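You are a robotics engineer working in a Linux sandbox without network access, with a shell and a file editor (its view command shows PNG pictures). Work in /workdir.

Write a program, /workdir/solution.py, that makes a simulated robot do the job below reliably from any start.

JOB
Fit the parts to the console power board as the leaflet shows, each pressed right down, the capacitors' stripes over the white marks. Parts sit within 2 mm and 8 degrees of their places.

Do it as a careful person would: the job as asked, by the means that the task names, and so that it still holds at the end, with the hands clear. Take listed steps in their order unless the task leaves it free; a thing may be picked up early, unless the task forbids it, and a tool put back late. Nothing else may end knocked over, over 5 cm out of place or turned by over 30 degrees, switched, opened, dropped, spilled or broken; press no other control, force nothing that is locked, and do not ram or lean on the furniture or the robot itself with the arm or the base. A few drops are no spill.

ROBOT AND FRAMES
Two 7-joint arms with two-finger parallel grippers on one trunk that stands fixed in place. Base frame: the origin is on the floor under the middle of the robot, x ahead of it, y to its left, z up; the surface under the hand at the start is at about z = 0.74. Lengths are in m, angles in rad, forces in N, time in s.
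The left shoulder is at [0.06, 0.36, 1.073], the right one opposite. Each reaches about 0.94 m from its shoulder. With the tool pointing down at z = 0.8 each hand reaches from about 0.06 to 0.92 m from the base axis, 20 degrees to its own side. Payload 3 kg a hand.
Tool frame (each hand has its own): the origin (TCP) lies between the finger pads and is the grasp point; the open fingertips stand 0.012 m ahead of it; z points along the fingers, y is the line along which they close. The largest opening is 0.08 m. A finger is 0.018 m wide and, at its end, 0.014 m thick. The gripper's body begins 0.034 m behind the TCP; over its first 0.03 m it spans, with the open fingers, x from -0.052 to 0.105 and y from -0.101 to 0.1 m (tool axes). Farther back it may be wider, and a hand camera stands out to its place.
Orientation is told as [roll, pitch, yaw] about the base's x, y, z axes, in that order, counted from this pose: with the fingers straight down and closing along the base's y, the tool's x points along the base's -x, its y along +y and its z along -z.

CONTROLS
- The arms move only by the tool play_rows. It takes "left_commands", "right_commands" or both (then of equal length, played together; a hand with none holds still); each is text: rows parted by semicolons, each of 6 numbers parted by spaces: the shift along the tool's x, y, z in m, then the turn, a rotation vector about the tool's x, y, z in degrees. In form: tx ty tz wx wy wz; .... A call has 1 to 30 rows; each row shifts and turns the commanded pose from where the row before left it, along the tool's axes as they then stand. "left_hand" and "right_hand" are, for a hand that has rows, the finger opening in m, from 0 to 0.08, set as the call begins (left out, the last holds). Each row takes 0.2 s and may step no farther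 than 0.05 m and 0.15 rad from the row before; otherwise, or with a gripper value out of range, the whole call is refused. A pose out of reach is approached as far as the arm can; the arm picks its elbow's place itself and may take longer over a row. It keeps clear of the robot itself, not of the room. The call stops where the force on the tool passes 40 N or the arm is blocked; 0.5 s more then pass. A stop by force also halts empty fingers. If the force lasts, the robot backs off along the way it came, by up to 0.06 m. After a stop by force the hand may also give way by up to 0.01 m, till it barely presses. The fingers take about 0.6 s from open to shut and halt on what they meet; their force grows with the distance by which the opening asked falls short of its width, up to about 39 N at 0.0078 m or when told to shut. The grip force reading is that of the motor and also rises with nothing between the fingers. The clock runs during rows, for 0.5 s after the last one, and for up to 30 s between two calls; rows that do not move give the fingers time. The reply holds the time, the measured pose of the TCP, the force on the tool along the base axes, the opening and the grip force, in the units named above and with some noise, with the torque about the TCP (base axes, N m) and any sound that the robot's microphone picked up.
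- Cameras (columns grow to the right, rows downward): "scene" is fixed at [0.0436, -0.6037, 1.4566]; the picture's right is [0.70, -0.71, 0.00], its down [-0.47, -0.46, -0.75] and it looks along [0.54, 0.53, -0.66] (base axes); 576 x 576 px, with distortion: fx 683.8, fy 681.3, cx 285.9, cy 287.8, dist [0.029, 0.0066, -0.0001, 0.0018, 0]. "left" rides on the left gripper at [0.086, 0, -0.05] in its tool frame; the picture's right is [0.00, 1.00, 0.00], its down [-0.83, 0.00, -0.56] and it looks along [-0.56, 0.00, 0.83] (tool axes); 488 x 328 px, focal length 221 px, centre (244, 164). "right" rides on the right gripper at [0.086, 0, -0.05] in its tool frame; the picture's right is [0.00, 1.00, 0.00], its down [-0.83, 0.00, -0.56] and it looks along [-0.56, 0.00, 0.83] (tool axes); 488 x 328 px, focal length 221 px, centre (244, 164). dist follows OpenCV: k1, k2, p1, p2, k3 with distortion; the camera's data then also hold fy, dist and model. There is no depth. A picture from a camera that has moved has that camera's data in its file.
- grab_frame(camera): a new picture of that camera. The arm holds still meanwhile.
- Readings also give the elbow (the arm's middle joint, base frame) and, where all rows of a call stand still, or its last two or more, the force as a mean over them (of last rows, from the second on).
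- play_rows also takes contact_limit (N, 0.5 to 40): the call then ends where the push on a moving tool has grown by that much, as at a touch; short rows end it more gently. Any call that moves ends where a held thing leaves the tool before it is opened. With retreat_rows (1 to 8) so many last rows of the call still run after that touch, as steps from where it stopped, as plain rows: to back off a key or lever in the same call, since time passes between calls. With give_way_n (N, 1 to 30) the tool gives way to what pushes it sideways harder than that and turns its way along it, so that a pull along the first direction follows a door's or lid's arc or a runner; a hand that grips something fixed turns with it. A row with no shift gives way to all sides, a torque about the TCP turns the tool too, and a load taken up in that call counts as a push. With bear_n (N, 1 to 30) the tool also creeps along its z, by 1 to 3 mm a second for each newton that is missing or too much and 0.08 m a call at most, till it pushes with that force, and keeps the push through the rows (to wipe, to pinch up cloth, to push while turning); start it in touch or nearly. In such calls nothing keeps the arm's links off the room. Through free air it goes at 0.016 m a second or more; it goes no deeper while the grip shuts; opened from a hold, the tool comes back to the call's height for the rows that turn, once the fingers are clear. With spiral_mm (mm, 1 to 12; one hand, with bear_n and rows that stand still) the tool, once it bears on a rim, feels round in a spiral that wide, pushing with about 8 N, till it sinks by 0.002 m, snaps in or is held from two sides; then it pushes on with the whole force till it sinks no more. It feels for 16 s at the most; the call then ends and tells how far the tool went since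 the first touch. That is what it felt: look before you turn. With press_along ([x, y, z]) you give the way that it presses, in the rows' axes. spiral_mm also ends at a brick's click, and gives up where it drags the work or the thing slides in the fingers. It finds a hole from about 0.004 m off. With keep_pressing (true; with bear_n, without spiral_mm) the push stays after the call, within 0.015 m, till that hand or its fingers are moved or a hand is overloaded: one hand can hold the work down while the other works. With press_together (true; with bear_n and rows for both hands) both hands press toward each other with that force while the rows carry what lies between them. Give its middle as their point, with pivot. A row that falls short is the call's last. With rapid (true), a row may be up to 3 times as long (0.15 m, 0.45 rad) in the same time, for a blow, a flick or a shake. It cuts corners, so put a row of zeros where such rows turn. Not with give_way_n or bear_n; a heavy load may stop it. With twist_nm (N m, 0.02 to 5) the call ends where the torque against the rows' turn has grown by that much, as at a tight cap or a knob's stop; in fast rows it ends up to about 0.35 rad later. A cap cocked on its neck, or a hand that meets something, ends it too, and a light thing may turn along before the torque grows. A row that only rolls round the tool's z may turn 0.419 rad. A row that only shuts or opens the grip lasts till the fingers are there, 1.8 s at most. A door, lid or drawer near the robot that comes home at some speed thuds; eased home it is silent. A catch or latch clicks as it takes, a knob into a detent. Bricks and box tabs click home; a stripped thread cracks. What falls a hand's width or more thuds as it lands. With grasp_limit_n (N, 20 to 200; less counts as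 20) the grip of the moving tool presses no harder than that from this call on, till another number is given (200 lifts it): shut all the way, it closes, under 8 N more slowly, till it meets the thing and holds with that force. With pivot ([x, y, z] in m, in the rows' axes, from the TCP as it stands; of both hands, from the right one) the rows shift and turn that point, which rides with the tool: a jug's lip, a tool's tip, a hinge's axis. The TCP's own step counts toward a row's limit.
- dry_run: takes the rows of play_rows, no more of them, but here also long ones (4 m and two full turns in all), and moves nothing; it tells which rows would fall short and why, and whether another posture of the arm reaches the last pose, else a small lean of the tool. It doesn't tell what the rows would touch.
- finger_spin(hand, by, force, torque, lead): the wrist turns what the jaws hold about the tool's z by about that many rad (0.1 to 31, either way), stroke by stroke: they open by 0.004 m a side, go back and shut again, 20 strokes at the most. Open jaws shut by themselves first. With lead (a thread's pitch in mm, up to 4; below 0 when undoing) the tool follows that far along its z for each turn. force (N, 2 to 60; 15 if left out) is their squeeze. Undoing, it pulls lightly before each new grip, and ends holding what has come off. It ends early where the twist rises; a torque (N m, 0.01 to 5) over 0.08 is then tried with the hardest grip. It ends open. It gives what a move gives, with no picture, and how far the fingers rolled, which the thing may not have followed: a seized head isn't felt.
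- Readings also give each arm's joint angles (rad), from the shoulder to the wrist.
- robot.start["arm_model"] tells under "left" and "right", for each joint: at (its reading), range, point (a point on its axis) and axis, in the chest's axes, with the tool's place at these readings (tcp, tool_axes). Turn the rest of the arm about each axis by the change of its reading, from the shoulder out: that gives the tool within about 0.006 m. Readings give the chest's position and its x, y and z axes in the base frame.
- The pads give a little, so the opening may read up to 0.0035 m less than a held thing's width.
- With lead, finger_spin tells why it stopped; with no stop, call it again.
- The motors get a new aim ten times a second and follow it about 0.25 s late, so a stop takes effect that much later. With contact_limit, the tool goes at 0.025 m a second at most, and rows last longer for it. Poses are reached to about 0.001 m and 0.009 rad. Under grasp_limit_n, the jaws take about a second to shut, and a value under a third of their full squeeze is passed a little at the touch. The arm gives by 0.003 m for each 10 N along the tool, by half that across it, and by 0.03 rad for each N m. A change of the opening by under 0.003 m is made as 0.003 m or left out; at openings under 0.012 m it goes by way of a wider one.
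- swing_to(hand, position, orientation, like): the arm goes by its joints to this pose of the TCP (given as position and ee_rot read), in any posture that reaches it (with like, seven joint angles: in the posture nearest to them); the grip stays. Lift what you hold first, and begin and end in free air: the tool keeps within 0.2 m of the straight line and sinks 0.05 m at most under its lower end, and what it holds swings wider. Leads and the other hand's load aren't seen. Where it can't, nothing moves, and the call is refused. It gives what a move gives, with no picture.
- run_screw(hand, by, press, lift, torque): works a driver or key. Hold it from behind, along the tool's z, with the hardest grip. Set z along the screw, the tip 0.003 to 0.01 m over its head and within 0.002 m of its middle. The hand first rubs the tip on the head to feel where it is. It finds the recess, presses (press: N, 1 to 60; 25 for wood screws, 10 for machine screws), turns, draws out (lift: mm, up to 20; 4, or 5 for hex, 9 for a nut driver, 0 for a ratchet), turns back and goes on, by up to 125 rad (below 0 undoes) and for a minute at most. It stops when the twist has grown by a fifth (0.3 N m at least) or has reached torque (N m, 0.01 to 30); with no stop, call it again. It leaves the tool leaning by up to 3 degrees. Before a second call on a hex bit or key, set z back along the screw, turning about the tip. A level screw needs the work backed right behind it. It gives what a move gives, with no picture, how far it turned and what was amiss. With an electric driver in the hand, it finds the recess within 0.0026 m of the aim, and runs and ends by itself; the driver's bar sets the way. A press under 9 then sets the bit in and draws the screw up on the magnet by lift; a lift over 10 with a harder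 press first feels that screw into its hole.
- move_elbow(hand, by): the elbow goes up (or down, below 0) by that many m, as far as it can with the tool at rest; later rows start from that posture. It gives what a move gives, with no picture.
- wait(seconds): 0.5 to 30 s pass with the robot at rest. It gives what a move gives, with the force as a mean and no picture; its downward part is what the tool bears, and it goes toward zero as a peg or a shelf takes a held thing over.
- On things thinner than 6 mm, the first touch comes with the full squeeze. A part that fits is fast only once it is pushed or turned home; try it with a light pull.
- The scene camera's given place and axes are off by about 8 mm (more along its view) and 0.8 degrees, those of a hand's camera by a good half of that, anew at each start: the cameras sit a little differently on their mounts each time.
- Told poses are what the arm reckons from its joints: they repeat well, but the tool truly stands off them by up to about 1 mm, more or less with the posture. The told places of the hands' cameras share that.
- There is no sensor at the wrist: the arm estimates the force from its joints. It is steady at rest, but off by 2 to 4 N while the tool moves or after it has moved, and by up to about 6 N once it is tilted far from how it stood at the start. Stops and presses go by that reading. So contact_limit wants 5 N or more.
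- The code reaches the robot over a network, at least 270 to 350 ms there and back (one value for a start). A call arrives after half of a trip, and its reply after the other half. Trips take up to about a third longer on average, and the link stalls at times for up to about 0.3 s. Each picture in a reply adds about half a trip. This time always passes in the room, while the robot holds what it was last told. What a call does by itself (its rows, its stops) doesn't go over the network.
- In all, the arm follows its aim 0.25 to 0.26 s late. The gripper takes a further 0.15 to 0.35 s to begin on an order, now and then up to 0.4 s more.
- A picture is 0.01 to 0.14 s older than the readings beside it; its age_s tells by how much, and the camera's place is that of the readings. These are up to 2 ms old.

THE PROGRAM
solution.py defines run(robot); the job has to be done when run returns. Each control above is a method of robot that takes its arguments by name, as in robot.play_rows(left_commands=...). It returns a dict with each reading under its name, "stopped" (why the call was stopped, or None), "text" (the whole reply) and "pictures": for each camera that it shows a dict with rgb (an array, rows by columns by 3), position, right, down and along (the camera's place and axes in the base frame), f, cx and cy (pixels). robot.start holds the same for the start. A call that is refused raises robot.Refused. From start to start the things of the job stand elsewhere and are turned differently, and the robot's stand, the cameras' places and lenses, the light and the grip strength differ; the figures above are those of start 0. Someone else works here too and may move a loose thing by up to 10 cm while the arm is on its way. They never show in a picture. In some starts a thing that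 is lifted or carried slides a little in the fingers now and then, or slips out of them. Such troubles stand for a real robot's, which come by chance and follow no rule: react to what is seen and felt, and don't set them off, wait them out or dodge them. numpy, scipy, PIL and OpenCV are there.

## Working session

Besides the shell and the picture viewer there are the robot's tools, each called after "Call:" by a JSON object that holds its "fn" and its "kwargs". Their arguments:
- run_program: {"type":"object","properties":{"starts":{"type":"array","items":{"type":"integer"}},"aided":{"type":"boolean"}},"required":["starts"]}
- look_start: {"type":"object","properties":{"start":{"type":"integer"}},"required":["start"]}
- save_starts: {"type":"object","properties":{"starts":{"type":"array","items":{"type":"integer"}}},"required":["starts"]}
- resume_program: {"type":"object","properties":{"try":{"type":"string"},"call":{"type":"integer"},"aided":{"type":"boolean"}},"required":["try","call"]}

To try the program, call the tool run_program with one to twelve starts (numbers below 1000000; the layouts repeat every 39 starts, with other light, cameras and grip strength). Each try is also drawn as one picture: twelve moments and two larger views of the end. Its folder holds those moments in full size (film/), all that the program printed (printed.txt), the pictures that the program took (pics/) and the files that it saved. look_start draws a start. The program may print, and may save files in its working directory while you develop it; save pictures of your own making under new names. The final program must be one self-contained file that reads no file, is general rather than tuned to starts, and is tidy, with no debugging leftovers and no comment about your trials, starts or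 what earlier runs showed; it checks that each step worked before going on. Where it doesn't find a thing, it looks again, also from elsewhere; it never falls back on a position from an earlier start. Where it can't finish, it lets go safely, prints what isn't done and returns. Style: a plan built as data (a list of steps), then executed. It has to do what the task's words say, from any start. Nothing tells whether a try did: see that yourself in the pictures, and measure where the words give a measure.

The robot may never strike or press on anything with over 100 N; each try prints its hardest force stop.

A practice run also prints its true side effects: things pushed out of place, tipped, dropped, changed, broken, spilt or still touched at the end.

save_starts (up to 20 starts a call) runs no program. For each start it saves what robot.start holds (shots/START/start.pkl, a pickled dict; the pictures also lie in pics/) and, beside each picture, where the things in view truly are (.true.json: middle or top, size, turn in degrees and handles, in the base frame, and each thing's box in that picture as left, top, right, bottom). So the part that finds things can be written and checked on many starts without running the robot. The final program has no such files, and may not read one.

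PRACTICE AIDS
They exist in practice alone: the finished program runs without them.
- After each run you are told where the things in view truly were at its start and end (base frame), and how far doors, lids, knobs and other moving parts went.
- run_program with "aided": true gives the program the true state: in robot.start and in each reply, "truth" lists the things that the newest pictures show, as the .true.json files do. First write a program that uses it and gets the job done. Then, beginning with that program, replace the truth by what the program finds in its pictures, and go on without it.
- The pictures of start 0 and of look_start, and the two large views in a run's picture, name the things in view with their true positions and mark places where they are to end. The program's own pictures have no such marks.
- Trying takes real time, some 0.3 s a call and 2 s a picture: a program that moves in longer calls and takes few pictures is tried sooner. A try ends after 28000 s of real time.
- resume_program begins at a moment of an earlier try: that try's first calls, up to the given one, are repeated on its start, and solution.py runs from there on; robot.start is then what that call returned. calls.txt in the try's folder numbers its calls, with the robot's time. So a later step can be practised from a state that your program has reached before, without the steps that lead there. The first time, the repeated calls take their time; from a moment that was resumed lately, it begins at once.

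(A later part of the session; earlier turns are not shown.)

```bash
cd /workdir; ls; wc -l src/*.py; cat build.sh; cat harness.py
```

```text
__pycache__
bd.py
build.sh
core.py
devlib.py
ds.py
ed.py
harness.py
mon.sh
o1.txt
o2.txt
off.py
pics
rp.py
runs
shots
sk.py
solution.py
src
start0
sv.py
t1.py
t10.py
t11.py
t12.py
t13.py
t14.py
t15.py
t16.py
t17.py
t18.py
t19.py
t2.py
t20.py
t21.py
t22.py
t23.py
t24.py
t25.py
t26.py
t27.py
t3.py
t30.py
t31.py
t32.py
t33.py
t34.py
t35.py
t36.py
t37.py
t38.py
t39.py
t4.py
t40.py
t5.py
t6.py
t7.py
t8.py
t9.py
tr.sh
truth.py
v
viewparts.py
x1.py
x2.py
    22 src/00_head.py
    68 src/10_geom.py
   198 src/20_models.py
   201 src/30_board.py
   228 src/40_fit.py
   151 src/50_search.py
    98 src/60_solids.py
   245 src/65_arms.py
   360 src/70_bench.py
   310 src/75_grasps.py
   191 src/80_work.py
   393 src/85_fitter.py
    30 src/99_run.py
  2495 total
#!/bin/sh
# core.py: importable offline; solution.py: with harness (dev, plus an optional experiment file) or stripped (final)
cd /workdir; cat src/*.py > core.py; printf '\n\ndef trace(*words):\n    print(*words)\n\n\ndef keep(*a, **k):\n    pass\n\n\n_state = {"cards": {}}\n' >> core.py
if [ "$1" = final ]; then cat src/*.py | grep -v '# DBG' > solution.py; else cat src/*.py harness.py $1 > solution.py; fi
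python3 -c "import core"


# ---- development harness
import pickle as _pickle, time as _time, traceback as _traceback
np.set_printoptions(precision=2, suppress=True, linewidth=200)
_state = {"calls": 0, "t": 0.0, "rgb": {}, "cards": {}}


def trace(*words):
    with open("trace.txt", "a") as f:
        print(f"[{_state['calls']} {_state['t']:.0f}s cpu{_time.process_time():.0f}]", *words, file=f)


def keep(tag, views, **things):
    import zlib
    slim = []
    for v in views:
        d = dict(vars(v))
        d["call"] = _state["rgb"][zlib.crc32(v.rgb[::7, ::7].tobytes())]
        d["rgb"] = None
        d["even"] = float(np.std(v.colours[..., 1] / (v.rgb[..., 1] + 1e-3), where=v.rgb[..., 1] > 20)) > 1e-4
        d["card"] = _state["cards"][v.hand]
        d["colours"] = None
        d["hidden"] = v.hidden.astype(np.float16)
        slim.append(d)
    for k, t in things.items():
        if isinstance(t, Part):
            things[k] = dict(vars(t))
        if isinstance(t, Bench):
            things[k] = {**vars(t), "loose": [dict(vars(p)) for p in t.loose]}
    with open("keep.pkl", "ab") as f:
        _pickle.dump(zlib.compress(_pickle.dumps((tag, _state["calls"], slim, things))), f)


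class _Proxy:
    def __init__(self, robot):
        self._robot, self.Refused, self._log = robot, robot.Refused, open("log.pkl", "wb")
        self.start = self._keep("start", {}, robot.start)

    def _keep(self, name, args, reply):
        slim = dict(reply)
        slim["pictures"] = {c: {**p, "rgb": cv2.imencode(".png", p["rgb"])[1]} for c, p in (reply.get("pictures") or {}).items()}
        if name == "grab_frame":
            import zlib
            _state["rgb"][zlib.crc32(reply["pictures"][args["camera"]]["rgb"][::7, ::7].tobytes())] = _state["calls"]
        _pickle.dump((name, args, slim), self._log)
        self._log.flush()
        _state["t"] = reply.get("time", _state["t"])
        if reply.get("stopped") or "heard" in reply.get("text", ""):
            trace("   reply:", str(reply.get("stopped"))[:110], [l for l in reply["text"].split("\n") if "heard" in l or "went" in l])
        return {k: v for k, v in reply.items() if k != "truth"}

    def __getattr__(self, name):
        def call(**args):
            _state["calls"] += 1
            try:
                return self._keep(name, args, getattr(self._robot, name)(**args))
            except self.Refused as e:
                _pickle.dump((name, args, {"refused": str(e)}), self._log)
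                raise
        return call


_run = run


def run(robot):
    cv2.setNumThreads(1)
    try:
        _run(_Proxy(robot))
    except Exception:
        trace(_traceback.format_exc())
        print(_traceback.format_exc()[-100:])
    trace("end")
```

```bash
cd /workdir; cat src/00_head.py src/10_geom.py src/20_models.py
```

```text
"""Fit the thirteen parts to the console power board in the order of the leaflet.

Poses are 4 x 4 matrices in the base frame, in metres; the shape tables are in millimetres.
A part's own frame has its origin in the middle of the underside of its body, z up (the pins
point along -z), and x and y along the board's x and y when it is fitted.
"""
import itertools
from contextlib import suppress
from dataclasses import dataclass, replace
from functools import cache

import cv2
import numpy as np
from scipy.optimize import least_squares
from scipy.spatial.transform import Rotation

MM = 1e-3
HANDS = ("left", "right")
OTHER = {"left": "right", "right": "left"}
SIDE = {"left": 1.0, "right": -1.0}
X, Y, Z = np.eye(3)


# ---------------------------------------------------------------------------------- geometry

FINGERS_DOWN = np.diag([-1.0, 1.0, -1.0])


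def pose(position=(0, 0, 0), rotation=None):
    T = np.eye(4)
    T[:3, 3] = position
    if rotation is not None:
        T[:3, :3] = rotation
    return T


def inverse(T):
    return pose(-T[:3, :3].T @ T[:3, 3], T[:3, :3].T)


def apply(T, points):
    return np.asarray(points) @ T[:3, :3].T + T[:3, 3]


def turn(axis, degrees):
    """Rotation matrix about a unit axis."""
    return cv2.Rodrigues(np.asarray(axis, float) * np.radians(degrees))[0]


def from_vector(v):
    """Pose from a shift and a rotation vector."""
    return pose(v[:3], cv2.Rodrigues(np.array(v[3:], float))[0])


def to_vector(T):
    return np.r_[T[:3, 3], Rotation.from_matrix(T[:3, :3]).as_rotvec()]


def angle_between(A, B):
    """Angle in degrees between the orientations of two poses."""
    return np.degrees(np.arccos(np.clip((np.sum(A[:3, :3] * B[:3, :3]) - 1) / 2, -1, 1)))


def distance(A, B):
    return np.linalg.norm(A[:3, 3] - B[:3, 3])


def shifted(T, shift):
    """The pose moved along the base axes."""
    return pose(T[:3, 3] + shift, T[:3, :3])


def frame(z, x):
    """Rotation with this z axis and its x axis as near to x as can be."""
    z = np.asarray(z, float) / np.linalg.norm(z)
    x = np.asarray(x, float) - np.dot(x, z) * z
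    x /= np.linalg.norm(x)
    return np.column_stack([x, np.cross(z, x), z])


def pointing(yaw=0.0, pitch=0.0):
    """Tool orientation: fingers down, pitched (camera up is positive), then yawed."""
    return turn(Z, yaw) @ turn(Y, pitch) @ FINGERS_DOWN


def between(A, B, share):
    """The pose at that share of the straight way from A to B."""
    spin = Rotation.from_matrix(A[:3, :3].T @ B[:3, :3]).as_rotvec()
    return pose(A[:3, 3] + share * (B[:3, 3] - A[:3, 3]), A[:3, :3] @ cv2.Rodrigues(share * spin)[0])


# -------------------------------------------------------------------------- shapes of things

# Colour of each material beside the mat, and how much darker or brighter it may show.
MATERIALS = {
    "mat": ((0.78, 1.00, 0.75), 0.55, 1.2),
    "table": ((1.10, 1.10, 1.08), 0.6, 1.2),
    "black": ((0.50, 0.48, 0.49), 0.3, 1.4),
    "white": ((1.65, 1.60, 1.45), 0.5, 1.15),
    "metal": ((1.35, 1.33, 1.28), 0.5, 1.5),
    "pin": ((1.40, 1.35, 1.18), 0.55, 1.5),
    "mirror": ((1.10, 1.20, 1.05), 0.5, 1.6),
    "yellow": ((1.50, 1.22, 0.25), 0.5, 1.25),
    "gold": ((1.25, 1.10, 0.50), 0.5, 1.25),
    "red": ((1.35, 0.38, 0.35), 0.5, 1.25),
    "copper": ((1.05, 0.45, 0.15), 0.45, 1.3),
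    "brown": ((1.15, 0.80, 0.50), 0.5, 1.2),
    "blue": ((0.35, 0.70, 1.25), 0.45, 1.25),
    "green": ((0.36, 0.80, 0.42), 0.45, 1.25),
    "stripe": ((1.30, 1.30, 1.20), 0.5, 1.25),
    "white print": ((0.90, 0.88, 0.85), 0.5, 1.3),
    "gold print": ((0.75, 0.92, 0.45), 0.5, 1.25),
    "grey": ((1.00, 0.99, 0.94), 0.1, 2.2),
    "finger": ((1.30, 1.30, 1.30), 0.35, 1.5),
}
PIN_LENGTH = 7.0


def prism(axis, outline, low, high, material, top=None, smooth=False):
    """Faces of a convex prism; the outline runs anticlockwise in the two axes after `axis`.

    A face is (corners, material, group); the faces of a group are taken to shade alike."""
    outline = np.asarray(outline, float)
    lower, upper = (np.roll(np.column_stack([np.full(len(outline), h), outline]), axis, 1) for h in (low, high))
    faces = [(upper, top or material, None), (lower[::-1], material, None)]
    for i in range(len(outline)):
        corners = np.array([lower[i - 1], lower[i], upper[i], upper[i - 1]])
        faces.append((corners, material, "round" if smooth else None))
    return faces


def box(x, y, z, material, top=None):
    """Faces of a box; a side given as one number reaches that far both ways."""
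    (x0, x1), (y0, y1), (z0, z1) = ((-s, s) if np.isscalar(s) else s for s in (x, y, z))
    return prism(2, [(x0, y0), (x1, y0), (x1, y1), (x0, y1)], z0, z1, material, top)


def ring(radius, count, centre=(0, 0)):
    arc = 2 * np.pi * (np.arange(count) + 0.5) / count
    return np.add(centre, radius * np.column_stack([np.cos(arc), np.sin(arc)]))


def rounded(half_a, half_b, radius, centre=(0, 0)):
    corners = ring(radius * 1.03, 12)
    return corners + np.sign(corners) * (half_a - radius, half_b - radius) + centre


def sleeve_print(radius, middle, spread, low, high, material):
    """A patch on the side of an upright can, `spread` degrees to both sides of `middle`."""
    arc = np.radians(np.linspace(middle - spread, middle + spread, 7))
    rim = (radius + 0.1) * np.column_stack([np.cos(arc), np.sin(arc)])
    return [(np.array([[*a, low], [*b, low], [*b, high], [*a, high]]), material, f"print {middle}")
            for a, b in zip(rim, rim[1:])]


def can(radius, height, sleeve, stripe, text, second_line):
    band = sleeve_print(radius, -90, 32, 0.135 * height, height, stripe)
    fold = [(np.vstack([corners[[3, 2]], corners[[2, 3]] * (0.7, 0.7, 1)]) + 0.2 * Z, stripe, None) for corners, _, _ in band]
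    lines = [face for middle in (0, 180) for spread, low in ((49, 0.58), (second_line, 0.41))
             for face in sleeve_print(radius, middle, spread, low * height, (low + 0.13) * height, text)]
    return (prism(2, ring(radius, 24), 0, height, sleeve, smooth=True)
            + prism(2, ring(0.8 * radius, 12), height, height + 0.1, "mirror")[:1] + band + fold + lines)


class Shape:
    """Faces made ready for drawing."""

    def __init__(self, faces):
        self.corners = np.vstack([corners for corners, _, _ in faces]) * MM
        ends = np.cumsum([len(corners) for corners, _, _ in faces])
        self.spans = list(zip(np.r_[0, ends[:-1]], ends))
        normals = np.array([np.cross(c[1] - c[0], c[2] - c[1]) for c, _, _ in faces], float)
        self.normals = normals / np.linalg.norm(normals, axis=1, keepdims=True)
        self.anchors = self.corners[[first for first, _ in self.spans]]
        keys = [(material, group or tuple(np.round(normal, 1) + 0))
                for (_, material, group), normal in zip(faces, self.normals)]
        groups = list(dict.fromkeys(keys))
        self.labels = np.array([groups.index(key) + 1 for key in keys])
        self.materials = [material for material, _ in groups]


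@dataclass
class Kind:
    """One kind of part: the size of its body, its pins and its looks."""
    size: tuple
    pins: tuple
    faces: list
    distinct: float                 # the share of its outline that it usually explains in a picture
    round: bool = False
    either_way: bool = False        # it looks and fits the same after half a turn
    flats: tuple = None             # the boxes whose sides the fingers meet, closing along x and along y

    def __post_init__(self):
        self.flats = self.flats or ((self.size[0] / 2, self.size[1] / 2, (0, self.size[2])),) * 2
        legs = [(corners, material, "round") for pin in self.pins for corners, material, _ in
                prism(2, ring(0.8, 6, pin), 0.4 - PIN_LENGTH, 0, "pin")]
        self.shape, self.body = Shape(self.faces + legs), Shape(self.faces)
        self.middle = np.array([0, 0, self.size[2] / 2]) * MM


KINDS = {
    "output connector": Kind(
        (12, 26, 14), ((0, -8), (0, 0), (0, 8)),
        box(5.9, 12.7, (0, 14), "white") + box((5.9, 8), 3.8, (6, 11.5), "brown")
        + box(3.1, 10.5, (14, 14.1), "black")[:1], 0.55,
        flats=(((-6, 8), 3.8, (6, 11.5)), (6, 13, (0, 14)))),
    "mains connector": Kind(
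        (18, 24, 16), ((5, -7), (5, 7), (-5, 0)),
        box(8.6, 11.6, (0, 15.7), "black") + box((-8.2, -4.2), 10.8, (15.7, 15.9), "white")[:1], 0.3),
    "film capacitor": Kind(
        (26, 11, 19), ((-11.25, 0), (11.25, 0)),
        box(13, 5.5, (0, 19), "yellow"), 0.6, either_way=True),
    "disc varistor": Kind(
        (18, 6, 20), ((-5, 0), (5, 0)),
        prism(1, ring(9, 16, (11, 0)), -2, 2, "blue", smooth=True)
        + prism(1, ring(7.8, 16, (11, 0)), -3, 3, "blue", smooth=True)
        + box(7, 2, (0, 5), "blue"), 0.4,
        either_way=True, flats=((9, 2, (9, 13)), (6.5, 3, (5, 18)))),
    "bridge rectifier": Kind(
        (22, 6, 19), ((-7.5, 0), (-2.5, 0), (2.5, 0), (7.5, 0)),
        prism(1, [(0, -11), (15, -11), (19, -7), (19, 11), (0, 11)], -2.5, 2.5, "black")
        + box((-6.5, -0.5), 2.2, (18.9, 19.1), "red"), 0.12,
        flats=((11, 2.5, (0, 15)), (11, 2.5, (0, 19)))),
    "copper choke": Kind(
        (26, 20, 25), ((-9, -6.5), (-9, 6.5), (9, -6.5), (9, 6.5)),
        box(13, 10, (0, 2.5), "black") + box((-12, -9.5), 7, (2.5, 24), "black")
        + box((9.5, 12), 7, (2.5, 24), "black") + box(1.2, 10, (2.5, 25), "white")
        + prism(0, ring(9, 16, (0, 14)), -9.5, 9.5, "copper", smooth=True), 0.4,
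        either_way=True, flats=((12, 7, (0, 24)), (2, 10, (0, 25)))),
    "transformer": Kind(
        (34, 30, 28), ((-13, -11), (-13, 11), (13, -5), (13, 5)),
        box(17, 15, (0, 3), "black") + prism(2, rounded(16, 10.5, 4), 3, 24, "red", smooth=True)
        + box(6, 15, (3, 28), "yellow") + box((-13.5, -9), 6.5, (23.9, 24.1), "white"), 0.48,
        flats=((16, 7, (3, 24)), (6, 15, (0, 28)))),
    "small capacitor": Kind(
        (16, 16, 25), ((0, -3.75), (0, 3.75)),
        can(8, 25, "green", "gold", "gold print", 28), 0.2, round=True),
    "transistor heat sink": Kind(
        (36, 14, 32), ((-12.5, 0), (12.5, 0), (0, -4.5)),
        box(18, (-2, 1), (0, 32), "metal") + box(6, (-7, -2), (3, 19), "black")
        + [face for x in np.linspace(-17.3, 17.3, 7) for face in box((x - 0.7, x + 0.7), (1, 9), (0, 32), "metal")], 0.4,
        flats=((18, (-2, 9), (0, 32)), (18, (-7, 9), (0, 32)))),
    "large capacitor": Kind(
        (22, 22, 36), ((0, -5), (0, 5)),
        can(11, 36, "black", "stripe", "white print", 41), 0.22, round=True),
}

# The footprints printed on the board, from the middle of its upper face.
PLACES = {
    "J2": ("output connector", (99, 2)),
    "J1": ("mains connector", (-96, -34)),
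    "C1": ("film capacitor", (-88, 40)),
    "RV1": ("disc varistor", (-90, 4)),
    "D1": ("bridge rectifier", (-44, 2)),
    "L1": ("copper choke", (-44, 38)),
    "T1": ("transformer", (26, -4)),
    "C4": ("small capacitor", (68, 36)),
    "C5": ("small capacitor", (68, 2)),
    "C6": ("small capacitor", (68, -32)),
    "Q1": ("transistor heat sink", (12, 42)),
    "C2": ("large capacitor", (-54, -34)),
    "C3": ("large capacitor", (-16, -34)),
}


# The tray, from the middle of its mat: its foam pads (middle, size) and the ticket on it.
TRAY_HALF = np.array([0.33, 0.15])
MAT_THICKNESS, PAD_HEIGHT, BOARD_HEIGHT = 8 * MM, 9 * MM, 18 * MM
PADS = [((-280, 80), (32, 26)), ((-220, 80), (24, 24)), ((-160, 80), (34, 28)), ((160, 80), (24, 24)),
        ((220, 80), (19, 34)), ((-220, 10), (30, 30)), ((-160, 10), (22, 44)), ((160, 10), (42, 38)),
        ((220, 10), (30, 30)), ((-220, -60), (26, 14)), ((-160, -60), (24, 24)), ((160, -60), (30, 14)),
        ((220, -60), (34, 22))]
BOARD_HALF = np.array([0.119, 0.069])


def finger_shape(opening):
    """Both fingers in the tool frame."""
    tip = [(-6, -8.7), (9.3, -8.7), (12, -6), (12, 6), (9.3, 8.7), (-6, 8.7)]
    faces = []
    for side in (1, -1):
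        gap = opening / MM / 2
        for low, high, material in ((0, 8.6, "black"), (8.6, 14.3, "finger")):
            faces += prism(1, tip, *sorted(side * (gap + y) for y in (low, high)), material)
        for outline, half in (([(19, -26), (26, -26), (14.5, -6), (8, -6)], 9.5),
                              ([(13, -40), (26, -40), (26, -26), (13, -26)], 10.5)):
            faces += prism(0, ((np.array(outline) + (gap, 0)) * (side, 1))[::side], -half, half, "finger")
    return Shape(faces)
```

```bash
cd /workdir; cat src/30_board.py src/40_fit.py
```

```text
# ------------------------------------------------------------------------ pictures and board


@dataclass
class View:
    """One picture of a hand's camera, with the pose and opening of that hand."""
    hand: str
    rgb: np.ndarray
    lens: np.ndarray            # f, cx, cy
    camera: np.ndarray
    tool: np.ndarray
    opening: float
    colours: np.ndarray = None  # the picture without the camera's cast
    hidden: np.ndarray = None   # inverse depth of what may stand in front of a part
    ground: np.ndarray = None   # which of GROUNDS each pixel shows where no part lies
    dim: float = 1.0            # how much darker than usual a part may show, as under a hand

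    def project(self, points, camera=None):
        """Pixels of base-frame points, and their depths."""
        local = apply(inverse(self.camera if camera is None else camera), points)
        depth = np.maximum(local[..., 2], 1e-3)
        return self.lens[0] * local[..., :2] / depth[..., None] + self.lens[1:], local[..., 2]

    def sample(self, image, points):
        """The image's values at base-frame points, and whether each point is in the picture."""
        pixels, depths = self.project(points)
        limits = np.array(image.shape[1::-1]) - 1
        inside = np.all((pixels > 0) & (pixels < limits), -1) & (depths > 0.02)
        at = np.clip(np.round(pixels), 0, limits).astype(int)
        inside &= self.hidden[at[..., 1], at[..., 0]] * depths < 1
        return image[at[..., 1], at[..., 0]], inside

    def flat(self, image, plane, centre, half, step):
        """The image as it falls on the z = 0 plane of a pose: columns along x, rows along y."""
        size = np.round(2 * np.asarray(half) / step).astype(int) + 1
        warp = self.warp(plane, np.subtract(centre, half), step)
        return cv2.warpPerspective(image, warp, tuple(size), flags=cv2.INTER_LINEAR | cv2.WARP_INVERSE_MAP)

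    def warp(self, plane, corner, step):
        """The homography from a grid on the z = 0 plane of a pose to the picture."""
        f, cx, cy = self.lens
        grid = np.array([[step, 0, corner[0]], [0, step, corner[1]], [0, 0, 1]])
        return np.array([[f, 0, cx], [0, f, cy], [0, 0, 1]]) @ (inverse(self.camera) @ plane)[:3, [0, 1, 3]] @ grid


def print_of_board(centre, half, step, angle=0.0):
    """The board's white print and the rims of its holes, drawn round a point of it."""
    fine = 4
    size = np.round(2 * np.asarray(half) / step).astype(int) + 1
    image = np.zeros((size[1] * fine, size[0] * fine), np.uint8)
    spin = turn(Z, angle)[:2, :2]

    def pixels(points):
        cells = ((np.asarray(points) * MM - centre) @ spin.T + half) / step
        return np.round(((cells + 0.5) * fine - 0.5) * 16).astype(np.int32)

    arc = np.radians(np.arange(0, 361, 10))
    circle = np.column_stack([np.cos(arc), np.sin(arc)])
    line = max(1, round(0.7 * MM / step * fine))
    for kind, spot in PLACES.values():
        part = KINDS[kind]
        reach = np.array(part.size[:2]) / 2 + (1.1 if part.round else 0.8)
        if part.round:
            cv2.polylines(image, [pixels(spot + reach * circle)], True, 200, line, shift=4)
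            cv2.fillPoly(image, [pixels(spot + reach * circle[18:])], 255, shift=4)
        else:
            box = reach * [[-1, -1], [1, -1], [1, 1], [-1, 1]]
            cv2.polylines(image, [pixels(spot + box)], True, 200, line, shift=4)
        for pin in part.pins:
            cv2.fillPoly(image, [pixels(np.add(spot, pin) + 2.2 * circle)], 190, shift=4)
            cv2.fillPoly(image, [pixels(np.add(spot, pin) + 1.25 * circle)], 0, shift=4)
    return cv2.resize(image, tuple(size), interpolation=cv2.INTER_AREA).astype(np.float32)


def print_in_view(view, board, step=0.5 * MM):
    """Where a picture shows the board's print, drawn a little too wide."""
    image = cv2.warpPerspective(print_of_board(np.zeros(2), BOARD_HALF, step), view.warp(board, -BOARD_HALF, step),
                                view.rgb.shape[1::-1])
    return cv2.dilate(image, np.ones((2, 2), np.uint8))


def whiteness(view):
    """Bright where the picture is neither green nor dark."""
    return view.rgb[..., 0].astype(np.float32)


def band_pass(image, fine, coarse):
    return cv2.GaussianBlur(image, (0, 0), fine) - cv2.GaussianBlur(image, (0, 0), coarse)


def search_board(view, height):
    """Best match of the board's print anywhere in a picture: its pose and the score."""
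    step, half, span = 2 * MM, np.array([0.115, 0.115]), np.array([0.45, 0.45])
    axis = view.camera[:3, 2]
    centre = (view.camera[:3, 3] + axis * (height - view.camera[2, 3]) / axis[2])[:2]
    flat = view.flat(cv2.GaussianBlur(whiteness(view), (0, 0), 0.7), pose((0, 0, height)), centre, span, step)
    flat = np.clip(band_pass(flat, 0.8, 4), -25, 25)
    best = (0.0, None)
    for angle in np.arange(0, 360, 3):
        model = band_pass(print_of_board(np.zeros(2), half, step, angle), 0.8, 4)
        scores = cv2.matchTemplate(flat, np.clip(model, -40, 40), cv2.TM_CCORR)
        _, score, _, spot = cv2.minMaxLoc(scores)
        if score > best[0]:
            best = (score, angle, spot, np.clip(model, -40, 40))
    _, angle, (column, row), model = best
    patch = flat[row:row + model.shape[0], column:column + model.shape[1]][np.abs(model) > 2]
    score = np.corrcoef(patch, model[np.abs(model) > 2])[0, 1]
    middle = centre - span + half + np.array([column, row]) * step
    return pose((*middle, height), turn(Z, angle)), score


def match_print(view, board, centre, half, reach, step=0.25 * MM):
    """Where a patch of the board's print shows: its offset in the board's plane, and the score."""
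    half = np.round(np.asarray(half) / step) * step
    reach = round(reach / step) * step
    depth = view.project(apply(board, [*centre, 0]))[1]
    blur = max(0.75 * depth / view.lens[0] / step, 0.6)
    coarse = 3 * MM / step
    margin = round(2 * coarse)
    model = band_pass(print_of_board(centre, half + margin * step, step), blur, coarse)
    seen = view.flat(whiteness(view), board, centre, half + reach + margin * step, step)
    if view.ground is None:
        seen = band_pass(seen, 0.6, coarse)
    else:
        bare = cv2.erode((view.hidden == 0).astype(np.float32), np.ones((5, 5), np.uint8))
        around = view.flat(bare, board, centre, half + reach + margin * step, step)
        seen = around * (blurred(seen, 0.6) - blurred(seen * around, coarse) / (blurred(around, coarse) + 1e-3))
        model *= view.flat(bare, board, centre, half + margin * step, step)
    inner = np.s_[margin:-margin, margin:-margin]
    scores = cv2.matchTemplate(seen[inner], model[inner], cv2.TM_CCOEFF_NORMED)
    _, score, _, (column, row) = cv2.minMaxLoc(scores)
    if not (0 < column < scores.shape[1] - 1 and 0 < row < scores.shape[0] - 1):
        return np.zeros(2), 0.0
    peak = []
    for index, (low, top, high) in ((column, scores[row, column - 1:column + 2]), (row, scores[row - 1:row + 2, column])):
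        peak.append(index + 0.5 * (low - high) / min(low - 2 * top + high, -1e-9))
    return np.array(peak) * step - reach, score


def board_marks(view, board, coarse):
    """Points of the board and the pixels at which they show: whole footprints, or single holes."""
    points, pixels = [], []
    for kind, spot in PLACES.values():
        part = KINDS[kind]
        if coarse:
            patches = [(np.array(spot) * MM, (np.array(part.size[:2]) / 2 + 3) * MM, 9 * MM, 0.5 * MM, 0.5)]
        else:
            patches = [(np.add(spot, pin) * MM, np.full(2, 2.75 * MM), 1.5 * MM, 0.25 * MM, 0.65) for pin in part.pins]
        for centre, half, reach, step, least in patches:
            offset, score = match_print(view, board, centre, half, reach, step)
            if score > least:
                points.append([*centre, 0])
                pixels.append(view.project(apply(board, [*(centre + offset), 0]))[0])
    return np.reshape(points, (-1, 3)), np.reshape(pixels, (-1, 2))


def sight_board(view, board):
    """The board's holes in one picture, from a rough pose: points and pixels, or None."""
    offset, _ = match_print(view, board, np.zeros(2), BOARD_HALF - 10 * MM, 30 * MM, 1 * MM)
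    board = board @ pose((*offset, 0))
    for coarse in (True, False, False):
        points, pixels = board_marks(view, board, coarse)
        if len(points) < (5 if coarse else 12):
            return None
        prior = np.array([0.02, 0.02, 0.01, 0.02, 0.02, 0.1])

        def errors(v):
            seen = view.project(apply(board @ from_vector(v), points))[0]
            return np.r_[(seen - pixels).ravel(), 0.3 * v / prior]

        fit = least_squares(errors, np.zeros(6), loss="soft_l1", f_scale=0.4, x_scale=prior)
        board = board @ from_vector(fit.x)
    good = np.hypot(*fit.fun[:-6].reshape(-1, 2).T) < 0.8
    return (points[good], pixels[good], board) if good.sum() >= 12 else None


def calibrate(sightings, board, eyes, fingers):
    """The board's pose, each camera's pose in its tool's frame, and how far each tool stands off its readings.

    `sightings` are views of the board, `eyes` the cameras' poses as told, and `fingers` gives for each hand
    the grasp point as its camera sees it."""
    eye_spread, arm_spread = [5 * MM] * 3 + [0.01] * 3, [0.7 * MM] * 3 + [0] * 3
    spread = np.array([[0.05, 0.05, 0.02, 0.002, 0.002, 0.2], eye_spread, eye_spread, arm_spread, arm_spread]
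                      + [[0.3 * MM] * 3 + [0.001] * 3] * len(sightings))

    def unpack(values):
        steps = values.reshape(-1, 6) * spread
        return (board @ from_vector(steps[0]), {hand: eyes[hand] @ from_vector(steps[1 + i]) for i, hand in enumerate(HANDS)},
                dict(zip(HANDS, steps[3:5, :3])), steps[5:])

    def errors(values):
        found, mounted, offsets, slacks = unpack(values)
        out = [values] + [apply(mounted[hand], point) / (0.25 * MM) for hand, point in fingers.items()]
        for (view, points, pixels), slack in zip(sightings, slacks):
            camera = shifted(view.tool, offsets[view.hand]) @ mounted[view.hand] @ from_vector(slack)
            out.append((view.project(apply(found, points), camera)[0] - pixels).ravel() / 0.25)
        return np.concatenate(out)

    return unpack(least_squares(errors, np.zeros(spread.size), method="lm").x)[:3]


# ----------------------------------------------------------------- fitting shapes to pictures


NEAREST = 0.01
GROUNDS = ("beyond", "other", "table", "mat", "pad", "board")


def cut_off(corners):
    """What is left of a face, given in a camera's frame, in front of the lens."""
    kept = []
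    for a, b in zip(corners, np.roll(corners, -1, 0)):
        if a[2] >= NEAREST:
            kept.append(a)
        if (a[2] < NEAREST) != (b[2] < NEAREST):
            kept.append(a + (b - a) * (NEAREST - a[2]) / (b[2] - a[2]))
    return np.reshape(kept, (-1, 3))


def draw(shape, local, lens, window, fine=1):
    """Labels and inverse depths of a shape, posed in a camera's frame, in a window of pixels."""
    left, top, width, height = window
    f = lens[0] * fine
    centre = (lens[1:] - (left, top) + 0.5) * fine - 0.5

    def fixed_point(points):
        return np.round(16 * (f * points[:, :2] / np.maximum(points[:, 2:], NEAREST) + centre)).astype(np.int32)

    corners = apply(local, shape.corners)
    fixed, all_in_front = fixed_point(corners), corners[:, 2].min() >= NEAREST
    normals = shape.normals @ local[:3, :3].T
    levels = np.sum(normals * apply(local, shape.anchors), axis=1)
    labels = np.zeros((height * fine, width * fine), np.uint8)
    nearness = np.zeros(labels.shape, np.float32)
    columns = ((np.arange(width * fine) - centre[0]) / f).astype(np.float32)
    rows = ((np.arange(height * fine) - centre[1]) / f).astype(np.float32)
    for index in np.flatnonzero(levels < -2e-4):
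        span = slice(*shape.spans[index])
        outline = fixed[span] if all_in_front else fixed_point(cut_off(corners[span]))
        if len(outline) < 3:
            continue
        x0, y0 = np.maximum(outline.min(0) >> 4, 0)
        x1, y1 = np.minimum((outline.max(0) >> 4) + 2, labels.shape[::-1])
        if x1 <= x0 or y1 <= y0:
            continue
        mask = np.zeros((y1 - y0, x1 - x0), np.uint8)
        cv2.fillConvexPoly(mask, outline - (x0 << 4, y0 << 4), 1, shift=4)
        a, b, c = (normals[index] / levels[index]).astype(np.float32)
        near = (a * columns[x0:x1] + c) + (b * rows[y0:y1])[:, None]
        front = (near > nearness[y0:y1, x0:x1]) & mask.view(bool)
        np.copyto(nearness[y0:y1, x0:x1], near, where=front)
        np.copyto(labels[y0:y1, x0:x1], np.uint8(shape.labels[index]), where=front)
    return labels, nearness


def blurred(image, sigma):
    return cv2.GaussianBlur(image, (0, 0), sigma, borderType=cv2.BORDER_REPLICATE)


def filled_in(image, known, sigma):
    """The image smoothed over its known pixels and carried on into the others."""
    weight = known.astype(np.float32)
    stack = np.dstack([image * weight[..., None], weight])
    total = blurred(stack, sigma)
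    for share in (1e-2, 1e-4, 1e-6):
        stack = cv2.resize(stack, None, fx=0.4, fy=0.4, interpolation=cv2.INTER_AREA)
        total += share * cv2.resize(blurred(stack, sigma), weight.shape[::-1], interpolation=cv2.INTER_LINEAR)
        if min(stack.shape[:2]) < 3:
            break
    return total[..., :-1] / (total[..., -1:] + 1e-12)


def contrast(change, colour):
    """A change of colour in units of what shading and grain can cause: brightness and two hues."""
    level = colour.mean(-1) + 0.02
    step = change.mean(-1)
    hue = change - (step / level)[..., None] * colour
    hue_spread = 0.06 + 0.06 * level
    return np.stack([step / (0.05 + 0.13 * level), (hue[..., 0] - hue[..., 1]) / hue_spread,
                     (hue[..., 2] - 0.5 * (hue[..., 0] + hue[..., 1])) / (1.4 * hue_spread)], -1)


def mismatch(seen, expected):
    """From 0 for like colours to 1 for unlike ones."""
    square = np.sum(contrast(seen - expected, expected) ** 2, -1)
    return square / (square + 4)


def nearest_shade(seen, material, play=0.0, dim=1.0):
    """The colour nearest to the one seen that the material can have; `dim` allows for deeper shadow."""
    colour, darkest, brightest = MATERIALS[material]
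    colour = np.array(colour, np.float32)
    shade = np.clip(seen.mean(-1, keepdims=True) / colour.mean(), dim * darkest, brightest)
    limit = play * shade * colour.mean()
    return shade * colour + np.clip(seen - shade * colour, -limit, limit)


def mat_colour(views):
    """The colour in which a camera shows the mat, which then serves as its grey card."""
    pixels = np.vstack([blurred(view.rgb.astype(np.float32), 2)[::4, ::4].reshape(-1, 3) for view in views]) + 1
    ratios = pixels / pixels[:, 1:2]
    usual = np.array(MATERIALS["mat"][0])
    for reach in (0.12, 0.06, 0.04):
        green = np.all(np.abs(ratios - usual) < reach, axis=1) & (pixels[:, 1] > 30)
        usual = np.median(ratios[green], 0)
    return usual * np.median(pixels[green, 1])


def balanced(rgb, card, even_out):
    """The picture in the colours of MATERIALS; `even_out` also lifts the shadows that lie on the mat."""
    mat = np.array(MATERIALS["mat"][0], np.float32)
    image = rgb * (mat / card).astype(np.float32)
    if even_out:
        small = cv2.resize(image, None, fx=0.25, fy=0.25, interpolation=cv2.INTER_AREA)
        green = np.all(np.abs(small / (small[..., 1:2] + 1e-3) - mat) < 0.045, axis=-1) & (small[..., 1] > 0.35)
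        green = cv2.erode(green.astype(np.uint8), np.ones((3, 3), np.uint8)).astype(np.float32)
        sums = blurred(np.dstack([green * small[..., 1], green]), 4)
        sums += 0.03 * blurred(sums, 16) + 1e-4
        image /= cv2.resize(sums[..., 0] / sums[..., 1], image.shape[1::-1])[..., None]
    return image


def finger_nearness(view, tool, opening):
    """Inverse depth of a hand's fingers over the whole picture, drawn a little too large."""
    window = (0, 0, *view.rgb.shape[1::-1])
    nearness = draw(finger_shape(opening), inverse(view.camera) @ tool, view.lens, window)[1]
    return cv2.dilate(nearness, np.ones((3, 3), np.uint8))


def background(view, window, known, wanted):
    """What a window of a picture would show at the wanted pixels, judged by the known ones on the same ground."""
    colours = filled_in(view.colours[window], known, 2.0)
    if view.ground is not None:
        for ground in ("beyond", "table", "mat"):
            on = view.ground[window] == GROUNDS.index(ground)
            if np.any(on & wanted) and 20 < np.sum(on & known) < np.sum(known):
                colours[on] = filled_in(view.colours[window], on & known, 2.0)[on]
    return colours[wanted]


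def compare(shape, T, view, soften=0.0, steps=True, whole=None):
    """How well a posed shape explains a picture; as a piece of a `whole`, its faces may have any colour but its pins.

    Returns two areas in mm2 (what it explains better than the surroundings would, and what it covers),
    and the normal equations for a step of the pose in the base frame."""
    fine = 2 if soften else 3
    sigma = np.hypot(0.75, soften)
    rim = int(1.5 + 1.5 * sigma)
    local = inverse(view.camera) @ T
    pixels, depths = view.project(apply(T, (whole or shape).corners))
    x0, y0 = np.maximum(pixels.min(0) - rim - 5, 0).astype(int)
    x1, y1 = np.minimum(pixels.max(0) + rim + 6, view.rgb.shape[1::-1]).astype(int)
    if depths.min() < 0.03 or x1 - x0 < 20 or y1 - y0 < 20:
        return np.zeros(2), np.zeros((6, 6)), np.zeros(6)
    size = (x1 - x0, y1 - y0)
    labels, nearness = draw(shape, local, view.lens, (x0, y0, *size), fine)
    if whole not in (None, shape):
        nearness = draw(whole, local, view.lens, (x0, y0, *size), fine)[1]
    sharp = view.colours[y0:y1, x0:x1]
    seen = blurred(sharp, soften) if soften else sharp
    coarse = labels[fine // 2::fine, fine // 2::fine]
    nearness = nearness[fine // 2::fine, fine // 2::fine]
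    around = np.ones((2 * rim + 1,) * 2, np.uint8)
    reach = cv2.dilate(nearness, around)
    nearness = np.where(nearness > 0, cv2.dilate(nearness, around[:3, :3]), reach)
    usable = (reach > 0) & ~(view.hidden[y0:y1, x0:x1] > nearness)

    inner = cv2.erode(coarse, around[:3, :3]) == cv2.dilate(coarse, around[:3, :3])
    weight = ((0.03 + inner) * usable).ravel()
    count = len(shape.materials) + 1
    total = np.bincount(coarse.ravel(), weight, count) + 1e-6
    means = np.column_stack([np.bincount(coarse.ravel(), weight * sharp[..., c].ravel(), count) for c in range(3)])
    table = np.zeros((count, 4), np.float32)
    for label, material in enumerate(shape.materials, 1):
        play = 2.0 if whole and material != "pin" else 0.07
        table[label] = (*nearest_shade(means[label] / total[label], material, play, view.dim), 1)
    layer = blurred(cv2.resize(table[labels], size, interpolation=cv2.INTER_AREA), sigma)
    behind = background(view, np.s_[y0:y1, x0:x1], reach == 0, usable)
    seen, cover = seen[usable], layer[usable][:, 3]
    expected = layer[usable][:, :3] + (1 - cover[:, None]) * behind
    depth = 1 / nearness[usable]
    cell = (depth / view.lens[0] / MM) ** 2
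    without, within = mismatch(seen, behind), mismatch(seen, expected)
    if view.ground is not None:
        for ground, material in (("pad", "black"), ("other", "grey")):
            on = view.ground[y0:y1, x0:x1][usable] == GROUNDS.index(ground)
            seen_odd, expected_odd = (mismatch(c[on], nearest_shade(c[on], material, 0.04)) for c in (seen, expected))
            without[on] = np.minimum(without[on], seen_odd)
            within[on] = np.minimum(within[on], np.maximum(seen_odd, expected_odd))
    areas = np.array([np.sum(cell * (without - within)), np.sum(cell * cover)])
    if not steps:
        return areas, None, None

    rows, columns = np.nonzero(usable)
    rays = np.column_stack([(columns + x0 - view.lens[1]) / view.lens[0],
                            (rows + y0 - view.lens[2]) / view.lens[0], np.ones(len(rows))])
    slopes = []
    for dx, dy in ((1, 0), (0, 1)):
        slope = cv2.Sobel(layer, cv2.CV_32F, dx, dy, ksize=1, scale=0.5)[usable]
        slopes.append(contrast(slope[:, :3] - slope[:, 3:] * behind, expected))
    error = contrast(seen - expected, expected)
    trust = 1 / (1 + np.sum(error ** 2, -1) / 4)
    along = np.stack([slopes[0], slopes[1], -slopes[0] * rays[:, :1] - slopes[1] * rays[:, 1:2]], -1)
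    along = -(along * (view.lens[0] / depth)[:, None, None]) @ view.camera[:3, :3].T
    lever = apply(view.camera, rays * depth[:, None]) - apply(T, shape.corners.mean(0))
    jacobian = np.concatenate([along, np.cross(lever[:, None], along)], -1)
    jacobian = (jacobian * np.sqrt(trust)[:, None, None]).reshape(-1, 6)
    error = (error * np.sqrt(trust)[:, None]).ravel()
    return areas, jacobian.T @ jacobian, jacobian.T @ error


def fit_shape(shape, T, views, spread=(5, 5, 3, 15, 15, 30), axes=np.eye(3), stages=(2, 2, 2, 1, 1, 1, 0, 0, 0, 0)):
    """The pose near T at which a shape fits the pictures best, and the areas of `compare` for each picture.

    `spread` is the doubt about T along and about the given axes, in mm and degrees."""
    centre = shape.corners.mean(0)
    basis = np.kron(np.eye(2), axes)
    scale = np.r_[np.array(spread[:3]) * MM, np.radians(spread[3:])]
    prior = basis @ np.diag(60 / scale ** 2) @ basis.T
    start = T
    for soften in stages:
        results = [compare(shape, T, view, soften) for view in views]
        off = np.r_[apply(T, centre) - apply(start, centre), to_vector(T @ inverse(start))[3:]]
        step = 1.4 * np.linalg.solve(sum(r[1] for r in results) + 1.4 * prior, sum(r[2] for r in results) - prior @ off)
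        step /= max(1.0, np.linalg.norm(step[:3]) / (2 * MM), np.linalg.norm(step[3:]) / 0.2)
        T = pose(apply(T, centre)) @ from_vector(step) @ pose(-apply(T, centre)) @ T
    return T, np.array([compare(shape, T, view, steps=False)[0] for view in views])
```

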